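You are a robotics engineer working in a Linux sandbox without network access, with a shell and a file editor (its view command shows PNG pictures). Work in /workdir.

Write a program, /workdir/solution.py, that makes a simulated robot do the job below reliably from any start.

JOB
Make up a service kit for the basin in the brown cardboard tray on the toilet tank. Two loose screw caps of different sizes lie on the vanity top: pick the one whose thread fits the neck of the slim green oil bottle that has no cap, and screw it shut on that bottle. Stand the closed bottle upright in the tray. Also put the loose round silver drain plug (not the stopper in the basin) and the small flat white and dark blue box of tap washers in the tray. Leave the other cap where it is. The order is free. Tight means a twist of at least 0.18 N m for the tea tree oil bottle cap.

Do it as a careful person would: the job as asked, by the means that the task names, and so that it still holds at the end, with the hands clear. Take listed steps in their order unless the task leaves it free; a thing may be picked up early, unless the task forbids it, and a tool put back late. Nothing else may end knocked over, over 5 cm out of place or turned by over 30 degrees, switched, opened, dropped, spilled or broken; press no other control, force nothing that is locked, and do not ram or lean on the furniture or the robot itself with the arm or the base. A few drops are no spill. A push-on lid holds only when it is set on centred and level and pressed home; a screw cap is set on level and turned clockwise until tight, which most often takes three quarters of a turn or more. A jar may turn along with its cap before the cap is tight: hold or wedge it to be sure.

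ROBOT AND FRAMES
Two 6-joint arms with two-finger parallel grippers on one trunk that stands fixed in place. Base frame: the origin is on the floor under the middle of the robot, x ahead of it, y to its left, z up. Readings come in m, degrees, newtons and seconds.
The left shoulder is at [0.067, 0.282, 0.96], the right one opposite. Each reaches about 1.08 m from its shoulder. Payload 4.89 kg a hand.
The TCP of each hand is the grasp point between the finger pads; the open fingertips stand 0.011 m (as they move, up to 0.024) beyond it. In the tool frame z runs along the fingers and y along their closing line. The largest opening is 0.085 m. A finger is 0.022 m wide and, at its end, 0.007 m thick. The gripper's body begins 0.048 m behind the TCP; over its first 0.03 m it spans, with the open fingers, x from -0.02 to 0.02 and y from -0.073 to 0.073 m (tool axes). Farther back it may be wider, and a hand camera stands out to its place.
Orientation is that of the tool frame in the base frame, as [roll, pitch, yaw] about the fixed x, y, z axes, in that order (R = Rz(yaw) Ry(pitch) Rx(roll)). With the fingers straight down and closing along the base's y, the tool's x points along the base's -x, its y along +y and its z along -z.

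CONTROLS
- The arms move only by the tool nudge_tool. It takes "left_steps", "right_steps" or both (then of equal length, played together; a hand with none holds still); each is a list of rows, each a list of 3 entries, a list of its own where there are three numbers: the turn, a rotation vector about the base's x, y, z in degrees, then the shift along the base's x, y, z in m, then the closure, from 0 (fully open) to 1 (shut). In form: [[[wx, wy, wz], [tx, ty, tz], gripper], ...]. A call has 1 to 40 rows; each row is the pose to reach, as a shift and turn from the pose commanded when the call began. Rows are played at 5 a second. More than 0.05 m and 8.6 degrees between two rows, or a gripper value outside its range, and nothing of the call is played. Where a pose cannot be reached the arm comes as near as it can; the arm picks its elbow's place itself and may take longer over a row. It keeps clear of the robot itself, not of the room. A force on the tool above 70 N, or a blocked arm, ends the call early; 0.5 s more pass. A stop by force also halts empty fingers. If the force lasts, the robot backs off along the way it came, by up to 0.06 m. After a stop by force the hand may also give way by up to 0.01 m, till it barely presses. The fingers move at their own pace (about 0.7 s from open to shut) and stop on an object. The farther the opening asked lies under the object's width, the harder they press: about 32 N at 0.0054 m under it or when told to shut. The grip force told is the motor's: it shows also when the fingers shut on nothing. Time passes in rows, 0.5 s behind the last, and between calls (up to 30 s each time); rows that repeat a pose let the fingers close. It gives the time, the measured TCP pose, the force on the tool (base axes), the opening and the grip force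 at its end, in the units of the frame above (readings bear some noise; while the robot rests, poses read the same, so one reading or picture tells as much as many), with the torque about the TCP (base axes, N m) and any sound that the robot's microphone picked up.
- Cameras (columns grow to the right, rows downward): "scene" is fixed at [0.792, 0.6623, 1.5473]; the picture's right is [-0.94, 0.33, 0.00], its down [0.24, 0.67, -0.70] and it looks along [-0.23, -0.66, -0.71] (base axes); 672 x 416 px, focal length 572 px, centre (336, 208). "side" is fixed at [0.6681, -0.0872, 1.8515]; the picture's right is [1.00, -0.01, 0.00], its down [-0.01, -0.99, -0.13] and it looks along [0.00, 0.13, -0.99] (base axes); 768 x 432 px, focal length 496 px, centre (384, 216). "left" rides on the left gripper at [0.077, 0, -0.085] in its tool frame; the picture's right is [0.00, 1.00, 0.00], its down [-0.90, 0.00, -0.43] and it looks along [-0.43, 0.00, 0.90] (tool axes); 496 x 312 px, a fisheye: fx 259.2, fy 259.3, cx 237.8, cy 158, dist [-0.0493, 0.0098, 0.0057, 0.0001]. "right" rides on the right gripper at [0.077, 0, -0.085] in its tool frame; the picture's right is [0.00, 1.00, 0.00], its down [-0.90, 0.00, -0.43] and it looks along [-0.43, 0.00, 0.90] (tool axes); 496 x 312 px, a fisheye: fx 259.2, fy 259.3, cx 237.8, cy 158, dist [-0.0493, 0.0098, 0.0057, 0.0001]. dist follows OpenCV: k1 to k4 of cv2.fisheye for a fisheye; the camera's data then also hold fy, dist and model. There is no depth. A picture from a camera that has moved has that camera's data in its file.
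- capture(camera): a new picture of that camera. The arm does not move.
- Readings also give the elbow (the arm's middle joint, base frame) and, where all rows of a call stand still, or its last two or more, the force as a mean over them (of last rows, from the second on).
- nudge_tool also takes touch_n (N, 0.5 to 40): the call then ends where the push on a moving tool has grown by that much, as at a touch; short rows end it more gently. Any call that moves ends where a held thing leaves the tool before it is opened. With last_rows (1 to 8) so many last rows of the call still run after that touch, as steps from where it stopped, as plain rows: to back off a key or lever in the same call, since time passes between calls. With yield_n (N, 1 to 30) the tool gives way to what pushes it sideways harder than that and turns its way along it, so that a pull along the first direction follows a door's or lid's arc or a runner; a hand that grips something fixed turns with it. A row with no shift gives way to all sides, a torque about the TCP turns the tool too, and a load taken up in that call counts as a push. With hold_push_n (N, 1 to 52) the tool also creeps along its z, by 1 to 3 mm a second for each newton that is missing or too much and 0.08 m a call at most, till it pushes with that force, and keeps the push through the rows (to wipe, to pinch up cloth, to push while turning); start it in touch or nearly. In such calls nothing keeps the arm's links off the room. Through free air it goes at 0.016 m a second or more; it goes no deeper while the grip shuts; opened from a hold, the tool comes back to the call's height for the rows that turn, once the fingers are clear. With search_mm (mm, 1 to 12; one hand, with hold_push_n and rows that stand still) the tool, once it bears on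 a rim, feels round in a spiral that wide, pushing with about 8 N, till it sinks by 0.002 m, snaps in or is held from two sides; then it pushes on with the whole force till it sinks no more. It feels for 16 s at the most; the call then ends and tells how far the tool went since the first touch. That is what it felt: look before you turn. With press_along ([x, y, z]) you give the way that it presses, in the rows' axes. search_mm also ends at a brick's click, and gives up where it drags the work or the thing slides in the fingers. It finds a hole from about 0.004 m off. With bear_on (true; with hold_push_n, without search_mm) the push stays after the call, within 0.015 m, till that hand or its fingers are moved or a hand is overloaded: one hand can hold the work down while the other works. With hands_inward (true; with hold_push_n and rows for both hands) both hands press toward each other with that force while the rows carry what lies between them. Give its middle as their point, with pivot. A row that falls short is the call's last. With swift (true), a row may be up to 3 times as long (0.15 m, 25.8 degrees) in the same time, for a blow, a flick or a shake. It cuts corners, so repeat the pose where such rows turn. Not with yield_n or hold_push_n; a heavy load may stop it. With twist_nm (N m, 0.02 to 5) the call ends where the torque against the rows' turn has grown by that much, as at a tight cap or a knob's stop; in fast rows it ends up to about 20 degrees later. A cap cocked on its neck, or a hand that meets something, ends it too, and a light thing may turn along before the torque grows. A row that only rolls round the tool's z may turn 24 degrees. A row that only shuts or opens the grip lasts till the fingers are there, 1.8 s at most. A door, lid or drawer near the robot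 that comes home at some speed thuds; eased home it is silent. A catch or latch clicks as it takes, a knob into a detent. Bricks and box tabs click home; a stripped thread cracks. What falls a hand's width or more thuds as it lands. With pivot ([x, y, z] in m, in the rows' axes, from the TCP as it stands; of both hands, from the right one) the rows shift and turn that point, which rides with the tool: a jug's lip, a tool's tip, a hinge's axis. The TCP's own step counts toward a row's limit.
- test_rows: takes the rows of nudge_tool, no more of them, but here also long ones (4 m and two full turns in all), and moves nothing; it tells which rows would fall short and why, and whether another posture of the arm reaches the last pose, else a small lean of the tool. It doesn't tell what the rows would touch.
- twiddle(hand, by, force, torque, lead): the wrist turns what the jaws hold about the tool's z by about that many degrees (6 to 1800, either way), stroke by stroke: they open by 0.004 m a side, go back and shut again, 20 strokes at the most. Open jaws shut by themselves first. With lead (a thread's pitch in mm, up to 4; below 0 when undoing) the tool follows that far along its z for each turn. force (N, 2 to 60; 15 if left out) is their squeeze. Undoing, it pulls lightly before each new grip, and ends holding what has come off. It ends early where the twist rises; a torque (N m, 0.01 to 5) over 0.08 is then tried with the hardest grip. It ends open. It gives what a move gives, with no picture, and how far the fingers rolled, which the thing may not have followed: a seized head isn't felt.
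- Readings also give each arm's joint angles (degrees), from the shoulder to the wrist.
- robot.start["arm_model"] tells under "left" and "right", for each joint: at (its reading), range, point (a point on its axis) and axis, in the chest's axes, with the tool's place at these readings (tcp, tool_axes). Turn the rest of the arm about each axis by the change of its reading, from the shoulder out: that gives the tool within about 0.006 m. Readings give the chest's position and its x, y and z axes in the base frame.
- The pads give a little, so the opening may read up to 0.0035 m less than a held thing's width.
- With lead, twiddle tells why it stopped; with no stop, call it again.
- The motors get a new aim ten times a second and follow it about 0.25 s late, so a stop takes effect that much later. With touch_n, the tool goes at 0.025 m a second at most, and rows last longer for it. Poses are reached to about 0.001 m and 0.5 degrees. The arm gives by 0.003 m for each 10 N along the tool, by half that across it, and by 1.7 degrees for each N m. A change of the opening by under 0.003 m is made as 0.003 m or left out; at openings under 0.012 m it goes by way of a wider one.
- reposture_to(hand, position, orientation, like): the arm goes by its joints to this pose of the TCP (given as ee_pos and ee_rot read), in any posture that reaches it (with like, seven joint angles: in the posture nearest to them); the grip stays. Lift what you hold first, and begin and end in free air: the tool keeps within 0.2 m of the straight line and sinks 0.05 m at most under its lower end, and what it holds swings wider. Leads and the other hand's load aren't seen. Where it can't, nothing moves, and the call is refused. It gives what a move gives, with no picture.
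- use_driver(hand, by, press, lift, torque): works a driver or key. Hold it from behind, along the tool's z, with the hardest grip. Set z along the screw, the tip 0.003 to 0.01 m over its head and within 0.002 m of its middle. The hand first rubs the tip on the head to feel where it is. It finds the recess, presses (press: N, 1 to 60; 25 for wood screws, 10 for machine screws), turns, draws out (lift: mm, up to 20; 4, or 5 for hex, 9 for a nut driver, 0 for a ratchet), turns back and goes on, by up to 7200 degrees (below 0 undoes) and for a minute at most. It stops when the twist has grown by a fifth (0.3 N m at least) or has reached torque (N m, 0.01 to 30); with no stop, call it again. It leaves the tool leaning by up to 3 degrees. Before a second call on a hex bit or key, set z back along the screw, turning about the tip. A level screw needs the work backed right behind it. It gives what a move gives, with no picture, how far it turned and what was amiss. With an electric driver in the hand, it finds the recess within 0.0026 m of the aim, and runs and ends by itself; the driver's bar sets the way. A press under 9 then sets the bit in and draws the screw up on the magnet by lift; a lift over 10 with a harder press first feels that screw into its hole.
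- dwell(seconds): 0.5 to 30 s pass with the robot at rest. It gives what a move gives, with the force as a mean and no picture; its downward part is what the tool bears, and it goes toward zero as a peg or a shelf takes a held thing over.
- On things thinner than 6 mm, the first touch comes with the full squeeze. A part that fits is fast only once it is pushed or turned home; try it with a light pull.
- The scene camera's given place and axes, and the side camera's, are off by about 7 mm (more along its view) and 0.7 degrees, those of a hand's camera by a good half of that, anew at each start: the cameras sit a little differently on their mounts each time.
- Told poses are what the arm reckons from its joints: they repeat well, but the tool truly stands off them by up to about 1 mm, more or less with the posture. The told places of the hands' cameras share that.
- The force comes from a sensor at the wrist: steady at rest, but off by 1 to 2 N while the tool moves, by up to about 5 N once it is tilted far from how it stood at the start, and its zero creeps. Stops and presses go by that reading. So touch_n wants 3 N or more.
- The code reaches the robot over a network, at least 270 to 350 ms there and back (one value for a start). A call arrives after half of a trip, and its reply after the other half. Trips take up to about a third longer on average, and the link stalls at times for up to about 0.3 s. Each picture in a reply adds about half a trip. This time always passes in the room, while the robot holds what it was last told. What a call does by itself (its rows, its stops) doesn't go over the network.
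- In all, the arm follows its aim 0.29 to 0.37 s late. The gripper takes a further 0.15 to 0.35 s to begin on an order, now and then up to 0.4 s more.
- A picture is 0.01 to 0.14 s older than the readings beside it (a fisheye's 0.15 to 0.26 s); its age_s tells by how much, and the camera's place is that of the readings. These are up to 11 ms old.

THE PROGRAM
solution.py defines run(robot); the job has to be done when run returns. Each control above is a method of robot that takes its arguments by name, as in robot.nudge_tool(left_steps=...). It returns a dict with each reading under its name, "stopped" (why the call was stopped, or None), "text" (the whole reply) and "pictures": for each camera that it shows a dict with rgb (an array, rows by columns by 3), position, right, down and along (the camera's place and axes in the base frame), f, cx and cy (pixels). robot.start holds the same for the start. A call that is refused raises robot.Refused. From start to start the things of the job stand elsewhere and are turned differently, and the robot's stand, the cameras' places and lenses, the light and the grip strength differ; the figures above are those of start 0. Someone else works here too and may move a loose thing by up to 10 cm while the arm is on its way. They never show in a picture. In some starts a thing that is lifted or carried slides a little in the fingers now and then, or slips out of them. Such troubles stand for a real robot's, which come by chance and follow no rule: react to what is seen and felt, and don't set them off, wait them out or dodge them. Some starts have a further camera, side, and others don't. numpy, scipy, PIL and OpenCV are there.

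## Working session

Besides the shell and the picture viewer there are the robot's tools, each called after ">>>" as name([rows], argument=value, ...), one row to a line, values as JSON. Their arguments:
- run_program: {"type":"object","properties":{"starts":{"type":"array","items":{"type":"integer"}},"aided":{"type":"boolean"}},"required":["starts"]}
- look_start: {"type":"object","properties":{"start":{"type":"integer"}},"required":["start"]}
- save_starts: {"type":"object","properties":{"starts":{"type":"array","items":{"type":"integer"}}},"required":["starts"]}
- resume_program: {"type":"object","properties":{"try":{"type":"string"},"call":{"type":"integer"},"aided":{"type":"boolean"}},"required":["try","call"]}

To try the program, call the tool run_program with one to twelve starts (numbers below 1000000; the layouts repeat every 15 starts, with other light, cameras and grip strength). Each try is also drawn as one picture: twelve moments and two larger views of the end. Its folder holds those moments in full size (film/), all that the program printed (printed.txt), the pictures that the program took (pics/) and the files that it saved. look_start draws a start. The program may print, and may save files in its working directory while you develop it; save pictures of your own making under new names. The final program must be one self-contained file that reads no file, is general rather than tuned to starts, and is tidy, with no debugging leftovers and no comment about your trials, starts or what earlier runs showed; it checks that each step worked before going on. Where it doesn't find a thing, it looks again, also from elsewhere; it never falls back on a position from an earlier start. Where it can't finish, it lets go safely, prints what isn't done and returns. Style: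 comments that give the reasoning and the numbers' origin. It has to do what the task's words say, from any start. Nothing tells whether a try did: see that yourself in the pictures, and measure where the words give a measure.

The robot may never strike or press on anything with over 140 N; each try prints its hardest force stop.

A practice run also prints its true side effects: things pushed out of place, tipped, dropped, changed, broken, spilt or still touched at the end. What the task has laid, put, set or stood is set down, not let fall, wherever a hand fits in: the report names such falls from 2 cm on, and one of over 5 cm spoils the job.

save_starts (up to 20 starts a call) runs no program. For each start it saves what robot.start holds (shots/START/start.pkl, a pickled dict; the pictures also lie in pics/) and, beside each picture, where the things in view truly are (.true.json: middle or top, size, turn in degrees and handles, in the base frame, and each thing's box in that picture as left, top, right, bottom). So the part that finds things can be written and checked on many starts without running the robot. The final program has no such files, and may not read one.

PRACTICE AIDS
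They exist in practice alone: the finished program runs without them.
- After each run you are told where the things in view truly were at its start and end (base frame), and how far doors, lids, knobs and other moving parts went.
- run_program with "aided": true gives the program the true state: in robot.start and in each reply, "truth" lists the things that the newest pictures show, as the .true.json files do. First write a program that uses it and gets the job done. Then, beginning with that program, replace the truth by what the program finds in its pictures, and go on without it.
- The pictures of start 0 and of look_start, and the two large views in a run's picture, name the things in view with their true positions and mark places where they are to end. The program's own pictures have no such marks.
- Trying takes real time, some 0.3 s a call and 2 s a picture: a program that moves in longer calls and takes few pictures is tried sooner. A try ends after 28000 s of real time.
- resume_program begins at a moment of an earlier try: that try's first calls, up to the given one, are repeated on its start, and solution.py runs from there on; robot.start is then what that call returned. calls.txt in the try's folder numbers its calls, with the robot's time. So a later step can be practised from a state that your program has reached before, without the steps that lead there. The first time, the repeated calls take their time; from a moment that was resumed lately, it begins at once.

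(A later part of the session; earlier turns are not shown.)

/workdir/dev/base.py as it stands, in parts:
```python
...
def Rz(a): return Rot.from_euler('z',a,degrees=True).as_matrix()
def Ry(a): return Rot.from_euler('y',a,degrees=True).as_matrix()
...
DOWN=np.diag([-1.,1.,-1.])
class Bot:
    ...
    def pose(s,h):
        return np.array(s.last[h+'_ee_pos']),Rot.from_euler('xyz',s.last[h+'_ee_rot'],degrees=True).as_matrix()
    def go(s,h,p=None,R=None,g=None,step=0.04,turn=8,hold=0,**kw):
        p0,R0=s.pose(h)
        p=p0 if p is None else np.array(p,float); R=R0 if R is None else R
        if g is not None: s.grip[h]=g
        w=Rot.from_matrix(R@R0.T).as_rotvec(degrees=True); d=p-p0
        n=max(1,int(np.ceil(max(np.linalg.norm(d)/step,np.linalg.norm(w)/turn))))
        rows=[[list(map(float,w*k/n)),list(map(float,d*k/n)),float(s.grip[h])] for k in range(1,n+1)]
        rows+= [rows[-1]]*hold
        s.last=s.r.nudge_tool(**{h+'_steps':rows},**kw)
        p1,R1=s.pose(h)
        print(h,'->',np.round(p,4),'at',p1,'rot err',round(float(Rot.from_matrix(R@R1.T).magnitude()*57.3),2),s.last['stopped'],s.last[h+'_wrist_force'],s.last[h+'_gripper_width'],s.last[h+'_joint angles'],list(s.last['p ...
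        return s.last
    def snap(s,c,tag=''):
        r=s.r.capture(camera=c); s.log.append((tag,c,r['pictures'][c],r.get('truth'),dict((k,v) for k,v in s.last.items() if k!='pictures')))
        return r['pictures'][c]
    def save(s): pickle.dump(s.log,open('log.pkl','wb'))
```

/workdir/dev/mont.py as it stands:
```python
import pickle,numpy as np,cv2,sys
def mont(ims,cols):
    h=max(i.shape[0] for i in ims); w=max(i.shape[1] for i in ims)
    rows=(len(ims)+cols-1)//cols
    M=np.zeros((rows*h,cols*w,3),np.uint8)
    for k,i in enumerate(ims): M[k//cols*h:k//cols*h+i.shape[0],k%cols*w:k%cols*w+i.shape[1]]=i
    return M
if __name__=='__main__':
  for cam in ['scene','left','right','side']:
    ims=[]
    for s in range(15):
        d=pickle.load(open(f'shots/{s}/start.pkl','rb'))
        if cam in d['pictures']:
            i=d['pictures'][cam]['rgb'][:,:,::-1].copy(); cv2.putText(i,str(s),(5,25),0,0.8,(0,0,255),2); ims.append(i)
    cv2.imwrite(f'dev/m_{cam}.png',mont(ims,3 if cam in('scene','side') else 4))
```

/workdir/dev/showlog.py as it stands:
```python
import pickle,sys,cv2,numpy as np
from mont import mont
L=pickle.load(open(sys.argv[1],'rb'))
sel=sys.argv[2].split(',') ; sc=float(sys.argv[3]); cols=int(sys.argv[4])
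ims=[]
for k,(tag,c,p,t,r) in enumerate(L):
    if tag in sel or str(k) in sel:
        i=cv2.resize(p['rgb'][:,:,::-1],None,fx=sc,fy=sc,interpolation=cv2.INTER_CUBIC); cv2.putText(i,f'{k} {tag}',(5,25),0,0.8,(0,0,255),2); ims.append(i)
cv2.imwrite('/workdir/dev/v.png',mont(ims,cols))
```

View /workdir/dev/v.png

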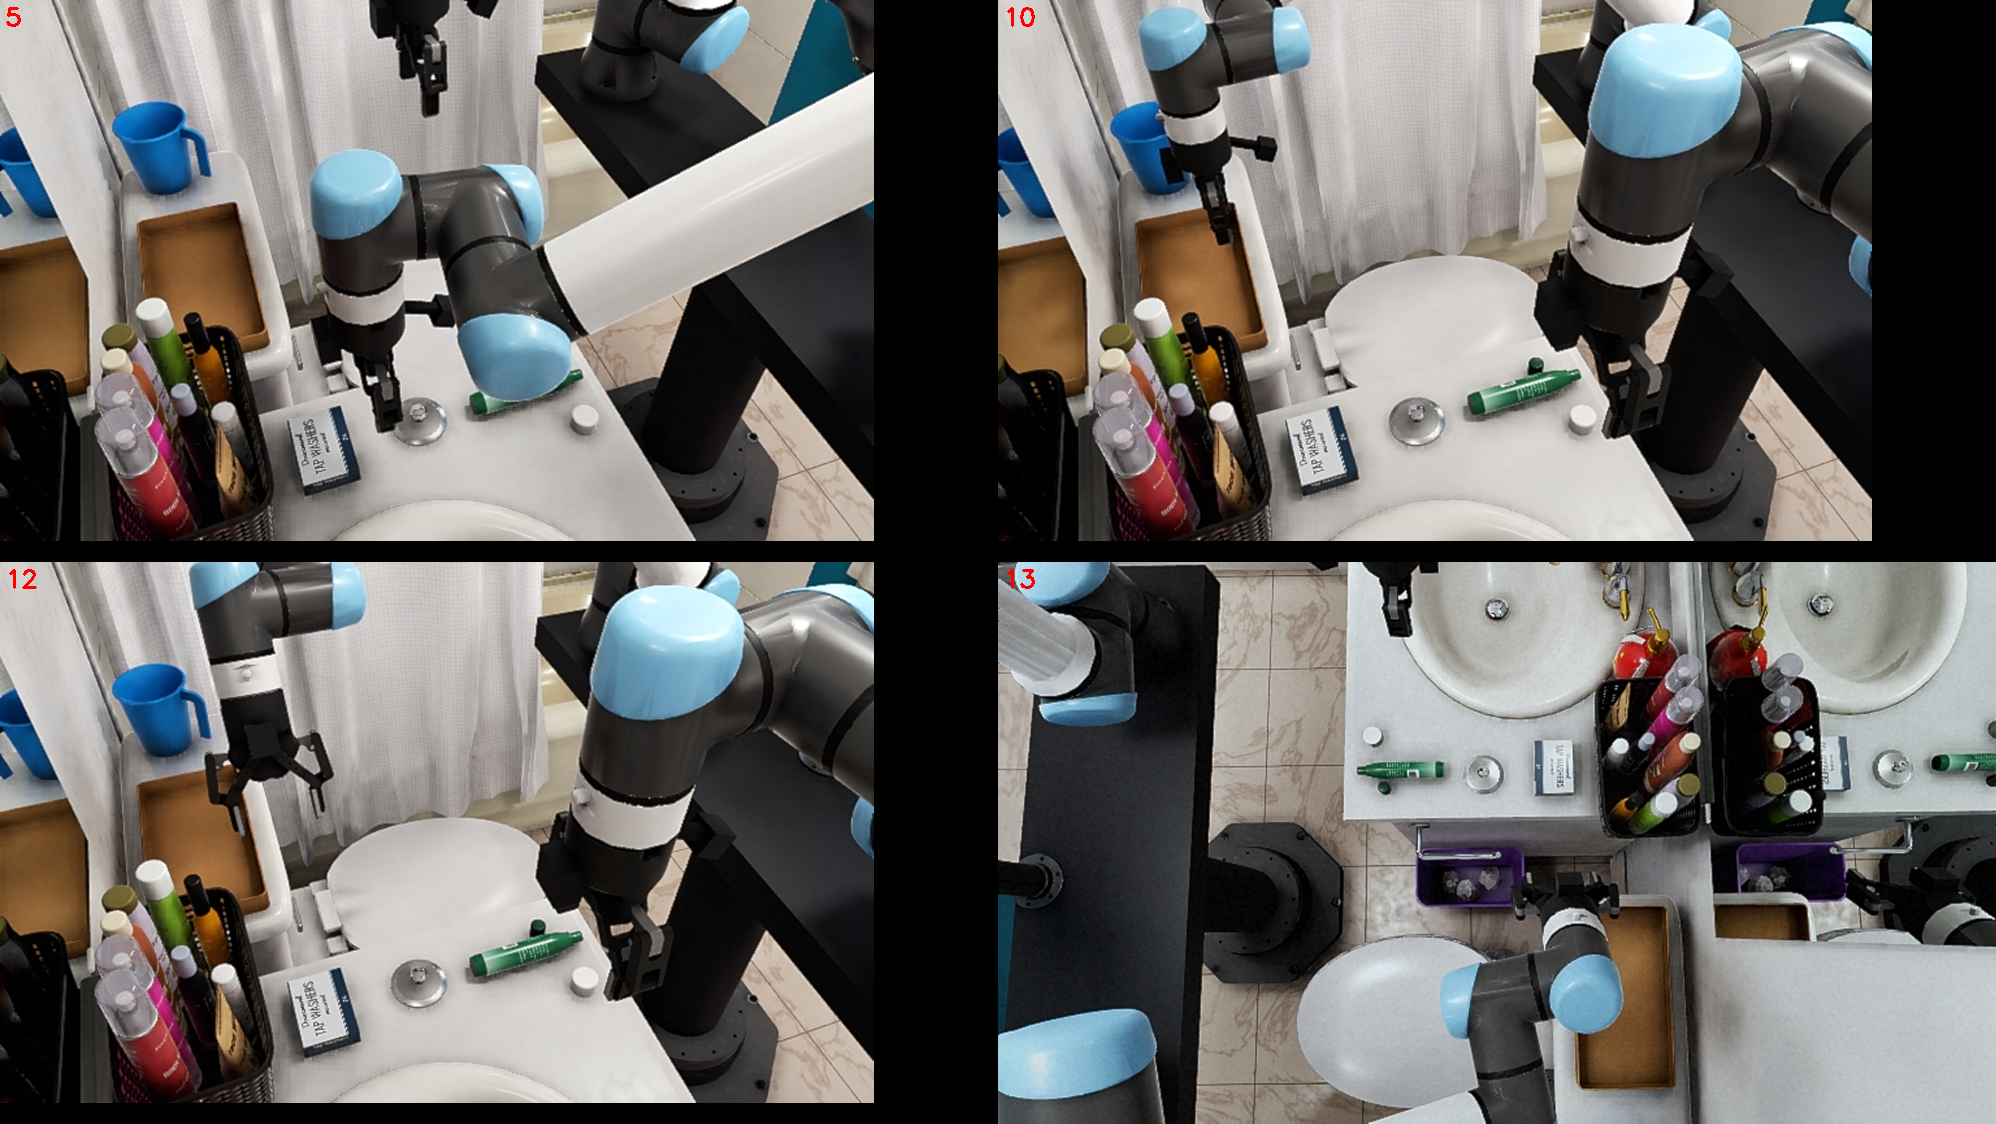

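```bash
cd /workdir; python3 - <<'E'
s=open('dev/base.py').read()
s=s.replace("""print(h,'->',np.round(p,4),'at',p1,'rot err',round(float(Rot.from_matrix(R@R1.T).magnitude()*57.3),2),s.last['stopped'],s.last[h+'_wrist_force'],s.last[h+'_gripper_width'],s.last[h+'_joint angles'],list(s.last['pictures']))""",
"""print(h[0],np.round(p,4),'at',p1,'re',round(float(Rot.from_matrix(R@R1.T).magnitude()*57.3),2),s.last['stopped'],'F',s.last[h+'_wrist_force'],'w',s.last[h+'_gripper_width'],s.last[h+'_grip_force'])""")
s+='''    def tr(s,c,tag=''):
        s.snap(c,tag)
        for t in s.log[-1][3]:
            if any(k in t['name'] for k in('tea','plug','washer')): print('   T',tag,t['name'],t.get('centre'),t.get('yaw'),t.get('tilt'),t.get('foot_top_z'),{k:v for k,v in t.items() if k not in('name','centre','yaw','tilt','foot_top_z','box','size')})
def G(w): return float(np.clip(1-w/0.085,0,1))
def brief(r,h): print([l for l in r['text'].split('\\n') if not l.startswith(('chest','left_e','right_e','left_j','right_j'))])
'''
open('dev/base.py','w').write(s)
E
cat dev/base.py > solution.py; cat >> solution.py <<'E'
def run(robot):
    b=Bot(robot)
    try: body(b,robot)
    finally: b.save()
def body(b,robot):
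    print(robot.test_rows(right_steps=[[[0,0,0],[0.1,0.1,0],0],[[0,0,0],[0.45,0.1,0],0]]))
    print(robot.test_rows(right_steps=[[[0,0,0],[0.1,0.1,0],0]]))
    b.go('left',[0.515,0.18,0.87],DOWN,g=G(0.045),hold=3); b.tr('left','pre')
    b.go('left',[0.515,0.18,0.8045],DOWN,touch_n=6)
    b.go('left',g=1); b.tr('left','grip')
    b.go('left',[0.515,0.18,0.89],DOWN,step=0.02); b.tr('left','lift')
    RL=Rz(65)@Ry(90)@DOWN
    b.go('left',[0.53,0.20,0.89],RL); b.go('left',[0.53,0.20,0.885],RL); b.tr('left','erect'); b.snap('scene','erect')
    b.go('left',[0.56,0.26,0.885],RL)
    RR=Rz(90)@DOWN
    b.go('right',[0.48,0.10,0.98],RR,g=G(0.04))
    b.go('right',[0.48,0.15,0.86],RR); b.tr('right','cap')
    b.go('right',[0.48,0.15,0.809],RR,touch_n=6)
    b.go('right',g=1); b.tr('right','capgrip')
    b.go('right',[0.48,0.12,0.99],RR,step=0.025); b.tr('right','caplift')
    b.go('left',[0.53,0.20,0.885],RL)
    pl,Rl=b.pose('left'); neck=pl+Rl@np.array([0.0795,0,0.0105]); print('neck',neck)
    RR=Rz(65)@DOWN
    b.go('right',neck+[0,0,0.045],RR); b.go('right',neck+[0,0,0.035],RR);  b.tr('right','over');b.tr('left','over'); b.snap('scene','over')
    r=b.go('right',neck+[0,0,0.005],RR,touch_n=4,step=0.003); brief(r,'right'); b.tr('right','touch');b.tr('left','touch')
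E
```

```text
(no output)
```

>>> run_program(starts=[0], aided=true)

```text
start 0: the program ran to its end; ended at 45 s after 31 calls; force stops 0; side effects: tea tree oil bottle is still touched; tea tree oil bottle/cap is still touched; picture: runs/003_start0/film.png
truly, at the start (base frame, m): tea tree oil bottle middle [0.508, 0.18, 0.794], turned -90.0 degrees; plug middle [0.647, 0.173, 0.793], turned 110.0 degrees; bulb tray top [0.875, -0.2, 0.723], turned -90.0 degrees; tap washer box middle [0.765, 0.18, 0.792], turned -90.0 degrees; mouthwash bottle cap middle [0.46, 0.24, 0.79], turned -90.0 degrees; tea tree oil bottle cap middle [0.48, 0.15, 0.79], turned -90.0 degrees; nail remover bottle cap middle [0.856, 0.181, 0.906], turned -90.0 degrees; serum bottle cap middle [0.887, 0.178, 0.947], turned -90.0 degrees; face wash tube middle [0.863, 0.242, 0.869], turned -98.0 degrees; body mist can cap middle [0.926, 0.255, 1.011], turned -110.0 degrees; body mist can button middle [0.926, 0.255, 1.011], slid to -0.0 (shut 0.0, open 0.003); body mist can cap middle [0.928, 0.212, 1.006], turned -110.0 degrees; body mist can button middle [0.928, 0.212, 1.009], slid to -0.0 (shut 0.0, open 0.003); nail remover bottle middle [0.856, 0.181, 0.847], turned -90.0 degrees; soap dispenser pump middle [0.919, 0.358, 0.925], slid to -0.0 (shut 0.0, open 0.014); argan oil bottle cap middle [0.866, 0.092, 0.941], turned -90.0 degrees
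truly, at the end (base frame, m): tea tree oil bottle middle [0.526, 0.191, 0.892], turned -25.0 degrees; plug middle [0.647, 0.173, 0.793], turned 110.0 degrees; bulb tray top [0.875, -0.2, 0.723], turned -90.0 degrees; tap washer box middle [0.765, 0.18, 0.792], turned -90.0 degrees; tea tree oil bottle cap middle [0.526, 0.191, 0.962], turned -115.0 degrees; mouthwash bottle cap middle [0.46, 0.24, 0.79], turned -90.0 degrees; nail remover bottle cap middle [0.856, 0.181, 0.906], turned -90.0 degrees; nail remover bottle middle [0.856, 0.181, 0.847], turned -90.0 degrees; face wash tube middle [0.863, 0.242, 0.869], turned -98.0 degrees; argan oil bottle middle [0.866, 0.092, 0.872], turned -90.0 degrees; argan oil bottle cap middle [0.866, 0.092, 0.941], turned -90.0 degrees; serum bottle middle [0.887, 0.178, 0.87], turned -90.0 degrees; serum bottle cap middle [0.887, 0.178, 0.947], turned -90.0 degrees; toiletry basket middle [0.899, 0.171, 0.839], turned -88.0 degrees; aloe gel bottle middle [0.902, 0.081, 0.88], turned -90.0 degrees; aloe gel bottle cap middle [0.902, 0.081, 0.967], turned -90.0 degrees
truly, parts that move: body mist can button slides from 0 (shut) to 3 (open) mm: -0 at the start, -0 to -0 on the way, -0 at the end; soap dispenser pump slides from 0 (shut) to 14 (open) mm: -0 at the start, -0 to -0 on the way, -0 at the end; right tip-out tray turns from 0 (shut) to 42 (open) degrees: -0 at the start, -0 to -0 on the way, -0 at the end; face wash tube flip lid turns from 0 (shut) to 150 (open) degrees: -0 at the start, -0 to -0 on the way, -0 at the end
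lift tea tree oil bottle cap [0.48, 0.119, 0.973] -90.0 1 [0.963, 0.983] {}
l [0.53  0.2   0.885] at [0.5301 0.2002 0.8849] re 0.45 None F [-1.5, 3.1, -2.2] w 0.0275 31.7
neck [0.52508048 0.19078134 0.964377  ]
r [0.5251 0.1908 1.0094] at [0.5256 0.1906 1.0096] re 0.14 None F [0.1, 0.2, 0.0] w 0.0195 31.8
r [0.5251 0.1908 0.9994] at [0.5247 0.1908 0.9993] re 0.14 None F [0.4, 0.1, 0.4] w 0.0195 32.7
   T over tea tree oil bottle [0.526, 0.191, 0.892] -25.0 0 [0.82, 0.965] {}
   T over plug [0.647, 0.173, 0.793] 110.0 0 [0.78, 0.807] {'handles': [[0.647, 0.173, 0.802]]}
   T over tap washer box [0.765, 0.18, 0.792] -90.0 0 [0.78, 0.805] {}
   T over tea tree oil bottle cap [0.525, 0.191, 0.983] -115.0 0 [0.973, 0.993] {}
   T over tea tree oil bottle [0.526, 0.191, 0.892] -25.0 0 [0.82, 0.965] {}
   T over plug [0.647, 0.173, 0.793] 110.0 0 [0.78, 0.807] {'handles': [[0.647, 0.173, 0.802]]}
   T over tap washer box [0.765, 0.18, 0.792] -90.0 0 [0.78, 0.805] {}
   T over tea tree oil bottle cap [0.525, 0.191, 0.983] -115.0 0 [0.973, 0.993] {}
r [0.5251 0.1908 0.9694] at [0.5256 0.191  0.9788] re 0.14 stopped in row 9 (right hand): the force on the tool changed by as much as was asked; the commanded pose now lies on the row's line, as far along as the tool got F [0.2, -0.3, 1.1] w 0.0195 31.7
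['time_s: 43.2', 'left_wrist_force: [-1.0, 2.2, -2.8]', 'left_wrist_torque: [-0.16, 0.15, 0.3]', 'left_gripper_width: 0.0275', 'left_grip_force: 32.4', 'right_wrist_force: [0.2, -0.3, 1.1]', 'right_wrist_torque: [0.05, -0.06, -0.01]', 'right_gripper_width: 0.0195', 'right_grip_force: 31.7', "right joints allow a turn about the tool's z of: [190.0, -150.0]", "stopped in row 9 (right hand): the force on the tool changed by as much as was asked; the commanded pose now lies on the row's line, as far along as the tool got"]
   T touch tea tree oil bottle [0.526, 0.191, 0.892] -25.0 0 [0.819, 0.964] {}
   T touch plug [0.647, 0.173, 0.793] 110.0 0 [0.78, 0.807] {'handles': [[0.647, 0.173, 0.802]]}
   T touch tap washer box [0.765, 0.18, 0.792] -90.0 0 [0.78, 0.805] {}
   T touch tea tree oil bottle cap [0.526, 0.191, 0.962] -115.0 0 [0.952, 0.972] {}
   T touch tea tree oil bottle [0.526, 0.191, 0.892] -25.0 0 [0.819, 0.964] {}
   T touch plug [0.647, 0.173, 0.793] 110.0 0 [0.78, 0.807] {'handles': [[0.647, 0.173, 0.802]]}
   T touch tap washer box [0.765, 0.18, 0.792] -90.0 0 [0.78, 0.805] {}
   T touch tea tree oil bottle cap [0.526, 0.191, 0.962] -115.0 0 [0.952, 0.972] {}
```

```bash
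cd /workdir; head -32 runs/003_start0/printed.txt | grep -v -e plug -e washer | cut -c1-260; python3 dev/showlog.py runs/003_start0/log.pkl grip,erect,capgrip,over,touch 1.2 3
```

```text
l [0.515 0.18  0.87 ] at [0.5149 0.1804 0.8702] re 0.14 None F [0.1, -0.5, -0.8] w 0.0451 0.0
   T pre tea tree oil bottle [0.508, 0.18, 0.794] -90.0 90 [0.78, 0.808] {}
   T pre tea tree oil bottle cap [0.48, 0.15, 0.79] -90.0 0 [0.78, 0.8] {}
l [0.515  0.18   0.8045] at [0.5149 0.1802 0.8039] re 0.1 None F [-0.1, -0.7, 0.4] w 0.0451 0.0
l [0.5149 0.1802 0.8039] at [0.5149 0.1802 0.8041] re 0.0 None F [-0.4, -0.7, 0.5] w 0.0275 31.7
   T grip tea tree oil bottle [0.508, 0.18, 0.794] -90.0 90 [0.78, 0.808] {}
   T grip tea tree oil bottle cap [0.48, 0.15, 0.79] -90.0 0 [0.78, 0.8] {}
l [0.515 0.18  0.89 ] at [0.5154 0.1798 0.8903] re 0.32 None F [-0.4, -0.6, -1.6] w 0.0275 32.0
   T lift tea tree oil bottle [0.508, 0.18, 0.88] -90.0 90 [0.866, 0.895] {}
   T lift tea tree oil bottle cap [0.48, 0.15, 0.79] -90.0 0 [0.78, 0.8] {}
l [0.53 0.2  0.89] at [0.5301 0.2006 0.8903] re 0.22 None F [-1.7, 2.5, -1.9] w 0.0275 32.0
l [0.53  0.2   0.885] at [0.5297 0.1991 0.8846] re 0.22 None F [-1.0, 2.4, -1.4] w 0.0275 31.8
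   T erect tea tree oil bottle [0.525, 0.189, 0.892] -25.0 0 [0.819, 0.964] {}
   T erect tea tree oil bottle cap [0.48, 0.15, 0.79] -90.0 0 [0.78, 0.8] {}
l [0.56  0.26  0.885] at [0.5598 0.2606 0.885 ] re 0.22 None F [-1.6, 1.3, -1.5] w 0.0275 31.9
r [0.48 0.1  0.98] at [0.4794 0.1006 0.9797] re 0.28 None F [0.2, 0.0, 0.3] w 0.0403 0.1
r [0.48 0.15 0.86] at [0.4807 0.1494 0.8603] re 0.42 None F [-0.2, 0.0, 0.5] w 0.0403 0.1
   T cap tea tree oil bottle [0.555, 0.251, 0.892] -25.0 0 [0.819, 0.965] {}
   T cap tea tree oil bottle cap [0.48, 0.15, 0.79] -90.0 0 [0.78, 0.8] {}
r [0.48  0.15  0.809] at [0.4801 0.1502 0.8085] re 0.17 None F [0.4, 0.3, 0.2] w 0.0403 0.0
```

View /workdir/dev/v.png

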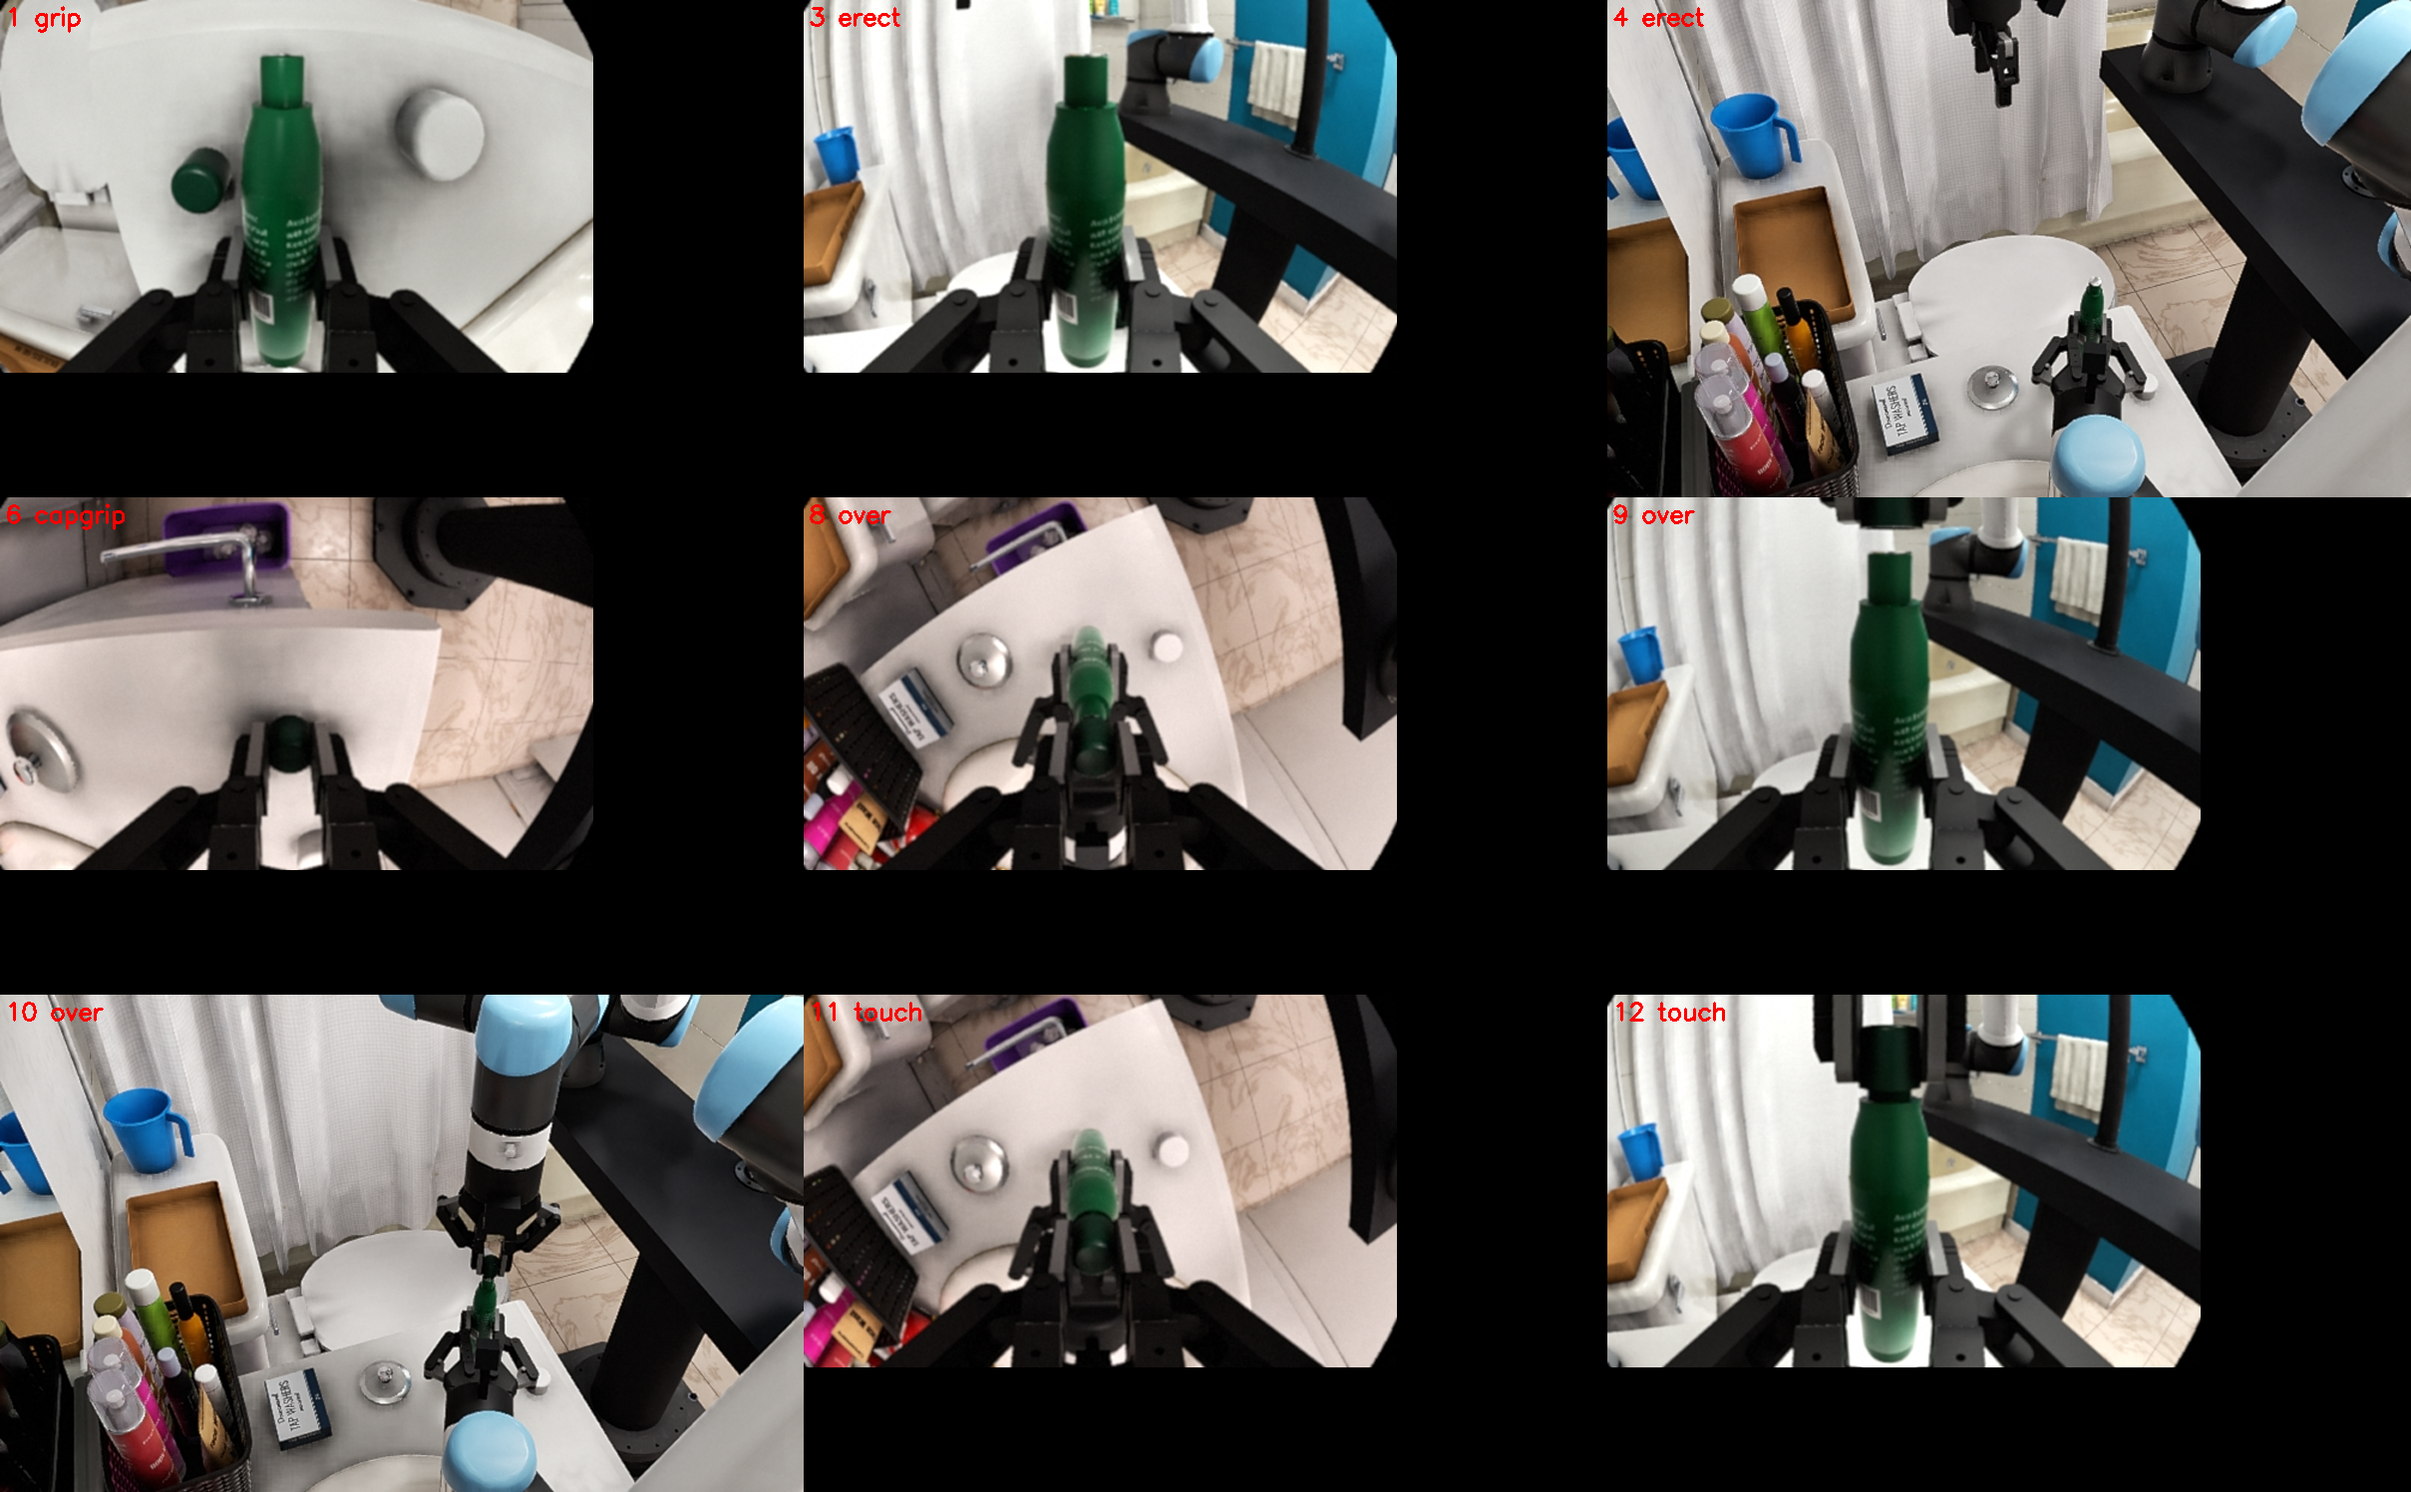

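```bash
cd /workdir; tail -4 runs/003_start0/calls.txt; cat dev/base.py > solution.py; cat >> solution.py <<'E'
def run(robot):
    b=Bot(robot); b.grip={'left':1.,'right':1.}
    try: body(b,robot)
    finally: b.save()
def body(b,robot):
    print(robot.test_rows(right_steps=[[[0,0,0],[0.1,0.1,0.1],0],[[0,0,0],[0.65,0.1,0.1],0]]))
    print(robot.test_rows(right_steps=[[[0,0,0],[0.0,0.0,0.1],0]]))
    for k in range(6):
        rows=[[[0,0,-6*i],[0,0,0],1] for i in range(1,6)]
        r=b.last=robot.nudge_tool(right_steps=rows,hold_push_n=5,twist_nm=0.25)
        print(r['right_ee_pos'],r['right_ee_rot'],r['right_wrist_force'],r['right_wrist_torque'],r['left_wrist_torque'],r['stopped'])
    print(r['text'].split('\n')[-3:])
    b.tr('left','half')
    r=b.last=robot.twiddle(hand='right',by=720,force=30,torque=0.25,lead=3); brief(r,'right'); print(r['right_ee_pos'],r['right_ee_rot'],r.keys())
    b.tr('left','done')
E
```

```text
28 40.3 s capture
29 43.2 s nudge_tool
30 43.6 s capture
31 44.2 s capture
```

>>> resume_program(try="003_start0", call=29, aided=true)

```text
start 0: the program ran to its end; ended at 81 s after 11 calls; force stops 0; side effects: tea tree oil bottle is still touched; picture: runs/004_start0/film.png
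truly, at the start (base frame, m): tea tree oil bottle middle [0.508, 0.18, 0.794], turned -90.0 degrees; plug middle [0.647, 0.173, 0.793], turned 110.0 degrees; bulb tray top [0.875, -0.2, 0.723], turned -90.0 degrees; tap washer box middle [0.765, 0.18, 0.792], turned -90.0 degrees; mouthwash bottle cap middle [0.46, 0.24, 0.79], turned -90.0 degrees; tea tree oil bottle cap middle [0.48, 0.15, 0.79], turned -90.0 degrees; nail remover bottle cap middle [0.856, 0.181, 0.906], turned -90.0 degrees; serum bottle cap middle [0.887, 0.178, 0.947], turned -90.0 degrees; face wash tube middle [0.863, 0.242, 0.869], turned -98.0 degrees; body mist can cap middle [0.926, 0.255, 1.011], turned -110.0 degrees; body mist can button middle [0.926, 0.255, 1.011], slid to -0.0 (shut 0.0, open 0.003); body mist can cap middle [0.928, 0.212, 1.006], turned -110.0 degrees; body mist can button middle [0.928, 0.212, 1.009], slid to -0.0 (shut 0.0, open 0.003); nail remover bottle middle [0.856, 0.181, 0.847], turned -90.0 degrees; soap dispenser pump middle [0.919, 0.358, 0.925], slid to -0.0 (shut 0.0, open 0.014); argan oil bottle cap middle [0.866, 0.092, 0.941], turned -90.0 degrees
truly, at the end (base frame, m): tea tree oil bottle middle [0.527, 0.192, 0.892], turned -30.0 degrees; plug middle [0.647, 0.173, 0.793], turned 110.0 degrees; bulb tray top [0.875, -0.2, 0.723], turned -90.0 degrees; tap washer box middle [0.765, 0.18, 0.792], turned -90.0 degrees; tea tree oil bottle cap middle [0.526, 0.191, 0.959], turned -28.0 degrees; mouthwash bottle cap middle [0.46, 0.24, 0.79], turned -90.0 degrees; nail remover bottle cap middle [0.856, 0.181, 0.906], turned -90.0 degrees; nail remover bottle middle [0.856, 0.181, 0.847], turned -90.0 degrees; face wash tube middle [0.863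, 0.242, 0.869], turned -98.0 degrees; argan oil bottle middle [0.866, 0.092, 0.872], turned -90.0 degrees; argan oil bottle cap middle [0.866, 0.092, 0.941], turned -90.0 degrees; serum bottle middle [0.887, 0.178, 0.87], turned -90.0 degrees; serum bottle cap middle [0.887, 0.178, 0.947], turned -90.0 degrees; toiletry basket middle [0.899, 0.171, 0.839], turned -88.0 degrees; aloe gel bottle middle [0.902, 0.081, 0.88], turned -90.0 degrees; aloe gel bottle cap middle [0.902, 0.081, 0.967], turned -90.0 degrees
truly, parts that move: body mist can button slides from 0 (shut) to 3 (open) mm: -0 at the start, -0 to -0 on the way, -0 at the end; soap dispenser pump slides from 0 (shut) to 14 (open) mm: -0 at the start, -0 to -0 on the way, -0 at the end; right tip-out tray turns from 0 (shut) to 42 (open) degrees: -0 at the start, -0 to -0 on the way, -0 at the end
_top_z': [0.784, 0.977]}], 'pictures': {}}
[0.5256, 0.1912, 0.9778] [-180.0, 0.1, -145.0] [-0.3, -0.7, 4.7] [-0.02, -0.02, 0.02] [-0.27, 0.18, 0.38] None
[0.5258, 0.1912, 0.9778] [-180.0, -0.1, -175.1] [-0.4, -1.0, 4.1] [0.09, -0.04, 0.02] [-0.26, 0.16, 0.41] None
[0.5257, 0.1915, 0.9774] [179.9, 0.0, 155.1] [-0.3, -0.2, 4.3] [-0.05, 0.03, 0.03] [-0.29, 0.14, 0.36] None
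[0.5256, 0.1913, 0.977] [179.8, -0.1, 125.0] [0.4, -0.5, 4.0] [0.0, 0.07, 0.01] [-0.22, 0.12, 0.41] None
[0.5258, 0.1914, 0.9767] [179.8, -0.2, 95.0] [-0.1, -1.0, 4.5] [0.02, 0.04, 0.02] [-0.18, 0.13, 0.46] None
[0.5258, 0.1912, 0.9761] [179.9, -0.2, 65.0] [-0.5, -0.5, 4.0] [-0.01, -0.07, 0.02] [-0.19, 0.15, 0.32] None
["right joints allow a turn about the tool's z of: [10.0, -330.0]", 'chest position: [-0.0002, 0.0, 0.96]', 'chest axes: [[1.0, 0.0, 0.0], [0.0, 1.0, 0.0], [0.0, 0.0, 1.0]]']
   T half tea tree oil bottle [0.526, 0.191, 0.891] -25.0 0 [0.819, 0.964] {}
   T half plug [0.647, 0.173, 0.793] 110.0 0 [0.78, 0.807] {'handles': [[0.647, 0.173, 0.802]]}
   T half tap washer box [0.765, 0.18, 0.792] -90.0 0 [0.78, 0.805] {}
   T half tea tree oil bottle cap [0.526, 0.191, 0.96] 65.0 0 [0.95, 0.97] {}
['time_s: 80.7', 'left_wrist_force: [-1.7, 2.3, -2.1]', 'left_mean force: [-1.77, 2.39, -1.95]', 'left_wrist_torque: [-0.22, 0.11, 0.4]', 'left_gripper_width: 0.0275', 'left_grip_force: 32.1', 'right_wrist_force: [0.5, 0.4, -0.1]', 'right_mean force: [0.29, 0.3, 0.06]', 'right_wrist_torque: [-0.05, 0.08, 0.0]', 'right_gripper_width: 0.0291', 'right_grip_force: 0.1', 'fingers rolled: 80.0', 'strokes: 3', 'stopped: the twist at the wrist rose to the torque asked for']
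[0.5257, 0.1914, 0.9753] [179.7, -0.1, 154.0] dict_keys(['stopped', 'text', 'time_s', 'left_ee_pos', 'left_ee_rot', 'left_wrist_force', 'left_mean force', 'left_wrist_torque', 'left_gripper_width', 'left_grip_force', 'left_joint angles', 'left_elbow', 'right_ee_pos', 'right_ee_rot', 'right_wrist_force', 'right_mean force', 'right_wrist_torque', 'right_gripper_width', 'right_grip_force', 'right_joint angles', 'right_elbow', 'chest position', 'chest axes', 'fingers rolled', 'strokes', 'truth', 'pictures'])
   T done tea tree oil bottle [0.527, 0.192, 0.892] -30.0 1 [0.819, 0.964] {}
   T done plug [0.647, 0.173, 0.793] 110.0 0 [0.78, 0.807] {'handles': [[0.647, 0.173, 0.802]]}
   T done tap washer box [0.765, 0.18, 0.792] -90.0 0 [0.78, 0.805] {}
   T done tea tree oil bottle cap [0.526, 0.191, 0.959] -28.0 1 [0.949, 0.969] {}
```

```bash
cd /workdir; head -2 runs/004_start0/printed.txt | cut -c1-700; cat dev/base.py > solution.py; cat >> solution.py <<'E'
def run(robot):
    b=Bot(robot); b.grip={'left':1.,'right':1.}
    try: body(b,robot)
    finally: b.save()
def show(r,tag):
    T={t['name']:t for t in r['truth']}
    c=T.get('tea tree oil bottle cap',{}); o=T.get('tea tree oil bottle',{})
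    print(tag,r['right_ee_pos'][2],r['right_ee_rot'][2],'Fz',r['right_wrist_force'][2],'Tz',r['right_wrist_torque'][2],r['left_wrist_torque'][2],'cap',c.get('yaw'),'bot',o.get('yaw'),o.get('centre'),o.get('tilt'),r['stopped'],[k for k in r if 'sound' in k or 'hear' in k])
def body(b,robot):
    p,R=b.pose('right')
    b.go('right',p+[0,0,0.03]); b.go('right',None,Rz(140)@R); b.go('right',p+[0,0,0.002],step=0.005); b.snap('left')
    rows=[[[0,0,-12*i],[0,0,0],1] for i in range(1,21)]
    r=b.last=robot.nudge_tool(right_steps=rows,hold_push_n=5,twist_nm=0.25); show(r,'240')
    for k in range(24):
        r=b.last=robot.nudge_tool(right_steps=[[[0,0,-3],[0,0,0],1]]); show(r,243+3*k)
    for k in range(5): show(robot.dwell(seconds=0.5),'dw')
    print(r['text'].split('\n')[-4:])
    b.tr('left','done')
E
```

```text
{'stopped': None, 'text': 'right hand would fall short: row 1, 2 (row 1: joint 3 at its end (1 is at the shoulder); short by 0.06 m and 0.0 degrees; no clear posture reaches the last pose from here)', 'right hand would fall short': 'row 1, 2 (row 1: joint 3 at its end (1 is at the shoulder); short by 0.06 m and 0.0 degrees; no clear posture reaches the last pose from here)', 'truth': [{'name': 'tea tree oil bottle', 'centre': [0.526, 0.191, 0.892], 'size': [0.028, 0.028, 0.145], 'yaw': -25.0, 'tilt': 0, 'foot_top_z': [0.819, 0.964]}, {'name': 'plug', 'centre': [0.647, 0.173, 0.793], 'size': [0.068, 0.068, 0.027], 'yaw': 110.0, 'tilt': 0, 'foot_top_z': [0.78, 0.807], 'handles': [[0.647, 0.173
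{'stopped': None, 'text': 'every row is in reach', 'every row is in reach': '', 'truth': [{'name': 'tea tree oil bottle', 'centre': [0.526, 0.191, 0.892], 'size': [0.028, 0.028, 0.145], 'yaw': -25.0, 'tilt': 0, 'foot_top_z': [0.819, 0.964]}, {'name': 'plug', 'centre': [0.647, 0.173, 0.793], 'size': [0.068, 0.068, 0.027], 'yaw': 110.0, 'tilt': 0, 'foot_top_z': [0.78, 0.807], 'handles': [[0.647, 0.173, 0.802]]}, {'name': 'bulb tray', 'top': [0.875, -0.2, 0.723], 'size': [0.26, 0.13], 'yaw': -90.0}, {'name': 'tap washer box', 'centre': [0.765, 0.18, 0.792], 'size': [0.09, 0.065, 0.025], 'yaw': -90.0, 'tilt': 0, 'foot_top_z': [0.78, 0.805]}, {'name': 'tea tree oil bottle cap', 'centre': [0.526, 
```

>>> resume_program(try="003_start0", call=29, aided=true)

```text
start 0: the program ran to its end; ended at 94 s after 35 calls; force stops 0; side effects: tea tree oil bottle is still touched; tea tree oil bottle/cap is still touched; picture: runs/005_start0/film.png
truly, at the start (base frame, m): tea tree oil bottle middle [0.508, 0.18, 0.794], turned -90.0 degrees; plug middle [0.647, 0.173, 0.793], turned 110.0 degrees; bulb tray top [0.875, -0.2, 0.723], turned -90.0 degrees; tap washer box middle [0.765, 0.18, 0.792], turned -90.0 degrees; mouthwash bottle cap middle [0.46, 0.24, 0.79], turned -90.0 degrees; tea tree oil bottle cap middle [0.48, 0.15, 0.79], turned -90.0 degrees; nail remover bottle cap middle [0.856, 0.181, 0.906], turned -90.0 degrees; serum bottle cap middle [0.887, 0.178, 0.947], turned -90.0 degrees; face wash tube middle [0.863, 0.242, 0.869], turned -98.0 degrees; body mist can cap middle [0.926, 0.255, 1.011], turned -110.0 degrees; body mist can button middle [0.926, 0.255, 1.011], slid to -0.0 (shut 0.0, open 0.003); body mist can cap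 middle [0.928, 0.212, 1.006], turned -110.0 degrees; body mist can button middle [0.928, 0.212, 1.009], slid to -0.0 (shut 0.0, open 0.003); nail remover bottle middle [0.856, 0.181, 0.847], turned -90.0 degrees; soap dispenser pump middle [0.919, 0.358, 0.925], slid to -0.0 (shut 0.0, open 0.014); argan oil bottle cap middle [0.866, 0.092, 0.941], turned -90.0 degrees
truly, at the end (base frame, m): tea tree oil bottle middle [0.526, 0.191, 0.891], turned -39.0 degrees; plug middle [0.647, 0.173, 0.793], turned 110.0 degrees; bulb tray top [0.875, -0.2, 0.723], turned -90.0 degrees; tap washer box middle [0.765, 0.18, 0.792], turned -90.0 degrees; tea tree oil bottle cap middle [0.526, 0.191, 0.959], turned 83.0 degrees; mouthwash bottle cap middle [0.46, 0.24, 0.79], turned -90.0 degrees; nail remover bottle cap middle [0.856, 0.181, 0.906], turned -90.0 degrees; nail remover bottle middle [0.856, 0.181, 0.847], turned -90.0 degrees; face wash tube middle [0.863, 0.242, 0.869], turned -98.0 degrees; face wash tube flip lid middle [0.863, 0.242, 0.787], turned to -0.0 degrees (shut 0.0, open 150.0); argan oil bottle middle [0.866, 0.092, 0.872], turned -90.0 degrees; argan oil bottle cap middle [0.866, 0.092, 0.941], turned -90.0 degrees; serum bottle middle [0.887, 0.178, 0.87], turned -90.0 degrees; serum bottle cap middle [0.887, 0.178, 0.947], turned -90.0 degrees; toiletry basket middle [0.899, 0.171, 0.839], turned -88.0 degrees; aloe gel bottle middle [0.902, 0.081, 0.88], turned -90.0 degrees
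truly, parts that move: body mist can button slides from 0 (shut) to 3 (open) mm: -0 at the start, -0 to -0 on the way, -0 at the end; soap dispenser pump slides from 0 (shut) to 14 (open) mm: -0 at the start, -0 to -0 on the way, -0 at the end; face wash tube flip lid turns from 0 (shut) to 150 (open) degrees: -0 at the start, -0 to -0 on the way, -0 at the end
t -25.0 [0.526, 0.191, 0.891] 0 None []
264 0.9747 120.7 Fz 4.3 Tz 0.09 0.31 cap 121.0 bot -26.0 [0.526, 0.191, 0.891] 0 None []
267 0.9746 117.8 Fz 5.4 Tz 0.12 0.32 cap 118.0 bot -26.0 [0.526, 0.191, 0.891] 0 None []
270 0.9747 115.1 Fz 4.1 Tz 0.16 0.27 cap 115.0 bot -26.0 [0.526, 0.191, 0.891] 0 None []
273 0.9746 112.1 Fz 4.1 Tz 0.2 0.25 cap 112.0 bot -26.0 [0.526, 0.191, 0.891] 0 None []
276 0.9746 109.1 Fz 3.9 Tz 0.24 0.2 cap 109.0 bot -26.0 [0.526, 0.191, 0.891] 0 None []
279 0.9743 106.1 Fz 4.1 Tz 0.28 0.18 cap 106.0 bot -26.0 [0.526, 0.191, 0.891] 0 None []
282 0.9743 103.3 Fz 4.0 Tz 0.28 0.11 cap 105.0 bot -26.0 [0.526, 0.191, 0.891] 0 None []
285 0.9743 100.3 Fz 4.1 Tz 0.33 0.05 cap 103.0 bot -26.0 [0.526, 0.191, 0.891] 0 None []
288 0.9742 97.4 Fz 3.6 Tz 0.33 0.06 cap 100.0 bot -26.0 [0.526, 0.191, 0.891] 0 None []
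291 0.9741 94.3 Fz 3.8 Tz 0.33 0.08 cap 98.0 bot -26.0 [0.526, 0.191, 0.891] 0 None []
294 0.9743 91.3 Fz 2.8 Tz 0.37 -0.01 cap 96.0 bot -26.0 [0.526, 0.191, 0.891] 0 None []
297 0.974 88.6 Fz 3.3 Tz 0.4 -0.06 cap 95.0 bot -26.0 [0.526, 0.191, 0.891] 0 None []
300 0.9743 85.6 Fz 2.4 Tz 0.42 -0.07 cap 94.0 bot -27.0 [0.526, 0.191, 0.892] 0 None []
303 0.9743 82.5 Fz 2.6 Tz 0.4 -0.17 cap 92.0 bot -30.0 [0.526, 0.192, 0.892] 0 None []
306 0.9741 79.4 Fz 3.4 Tz 0.33 0.04 cap 88.0 bot -34.0 [0.526, 0.191, 0.891] 0 None []
309 0.974 76.2 Fz 2.4 Tz 0.23 0.17 cap 85.0 bot -37.0 [0.526, 0.191, 0.891] 0 None []
312 0.9739 73.5 Fz 2.8 Tz 0.35 0.07 cap 83.0 bot -39.0 [0.526, 0.191, 0.891] 0 None []
dw 0.974 73.5 Fz 2.6 Tz 0.34 0.11 cap 83.0 bot -39.0 [0.526, 0.191, 0.891] 0 None []
dw 0.974 73.5 Fz 2.8 Tz 0.33 0.1 cap 83.0 bot -39.0 [0.526, 0.191, 0.891] 0 None []
dw 0.974 73.5 Fz 3.1 Tz 0.33 0.13 cap 83.0 bot -39.0 [0.526, 0.191, 0.891] 0 None []
dw 0.9739 73.5 Fz 2.7 Tz 0.32 0.13 cap 83.0 bot -39.0 [0.526, 0.191, 0.891] 0 None []
dw 0.974 73.4 Fz 2.9 Tz 0.32 0.13 cap 83.0 bot -39.0 [0.526, 0.191, 0.891] 0 None []
['right_elbow: [0.255, -0.2309, 1.287]', "right joints allow a turn about the tool's z of: [20.0, -320.0]", 'chest position: [-0.0002, 0.0, 0.96]', 'chest axes: [[1.0, 0.0, 0.0], [0.0, 1.0, 0.0], [0.0, 0.0, 1.0]]']
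   T done tea tree oil bottle [0.526, 0.191, 0.891] -39.0 0 [0.819, 0.964] {}
   T done plug [0.647, 0.173, 0.793] 110.0 0 [0.78, 0.807] {'handles': [[0.647, 0.173, 0.802]]}
   T done tap washer box [0.765, 0.18, 0.792] -90.0 0 [0.78, 0.805] {}
   T done tea tree oil bottle cap [0.526, 0.191, 0.959] 83.0 0 [0.949, 0.969] {}
```

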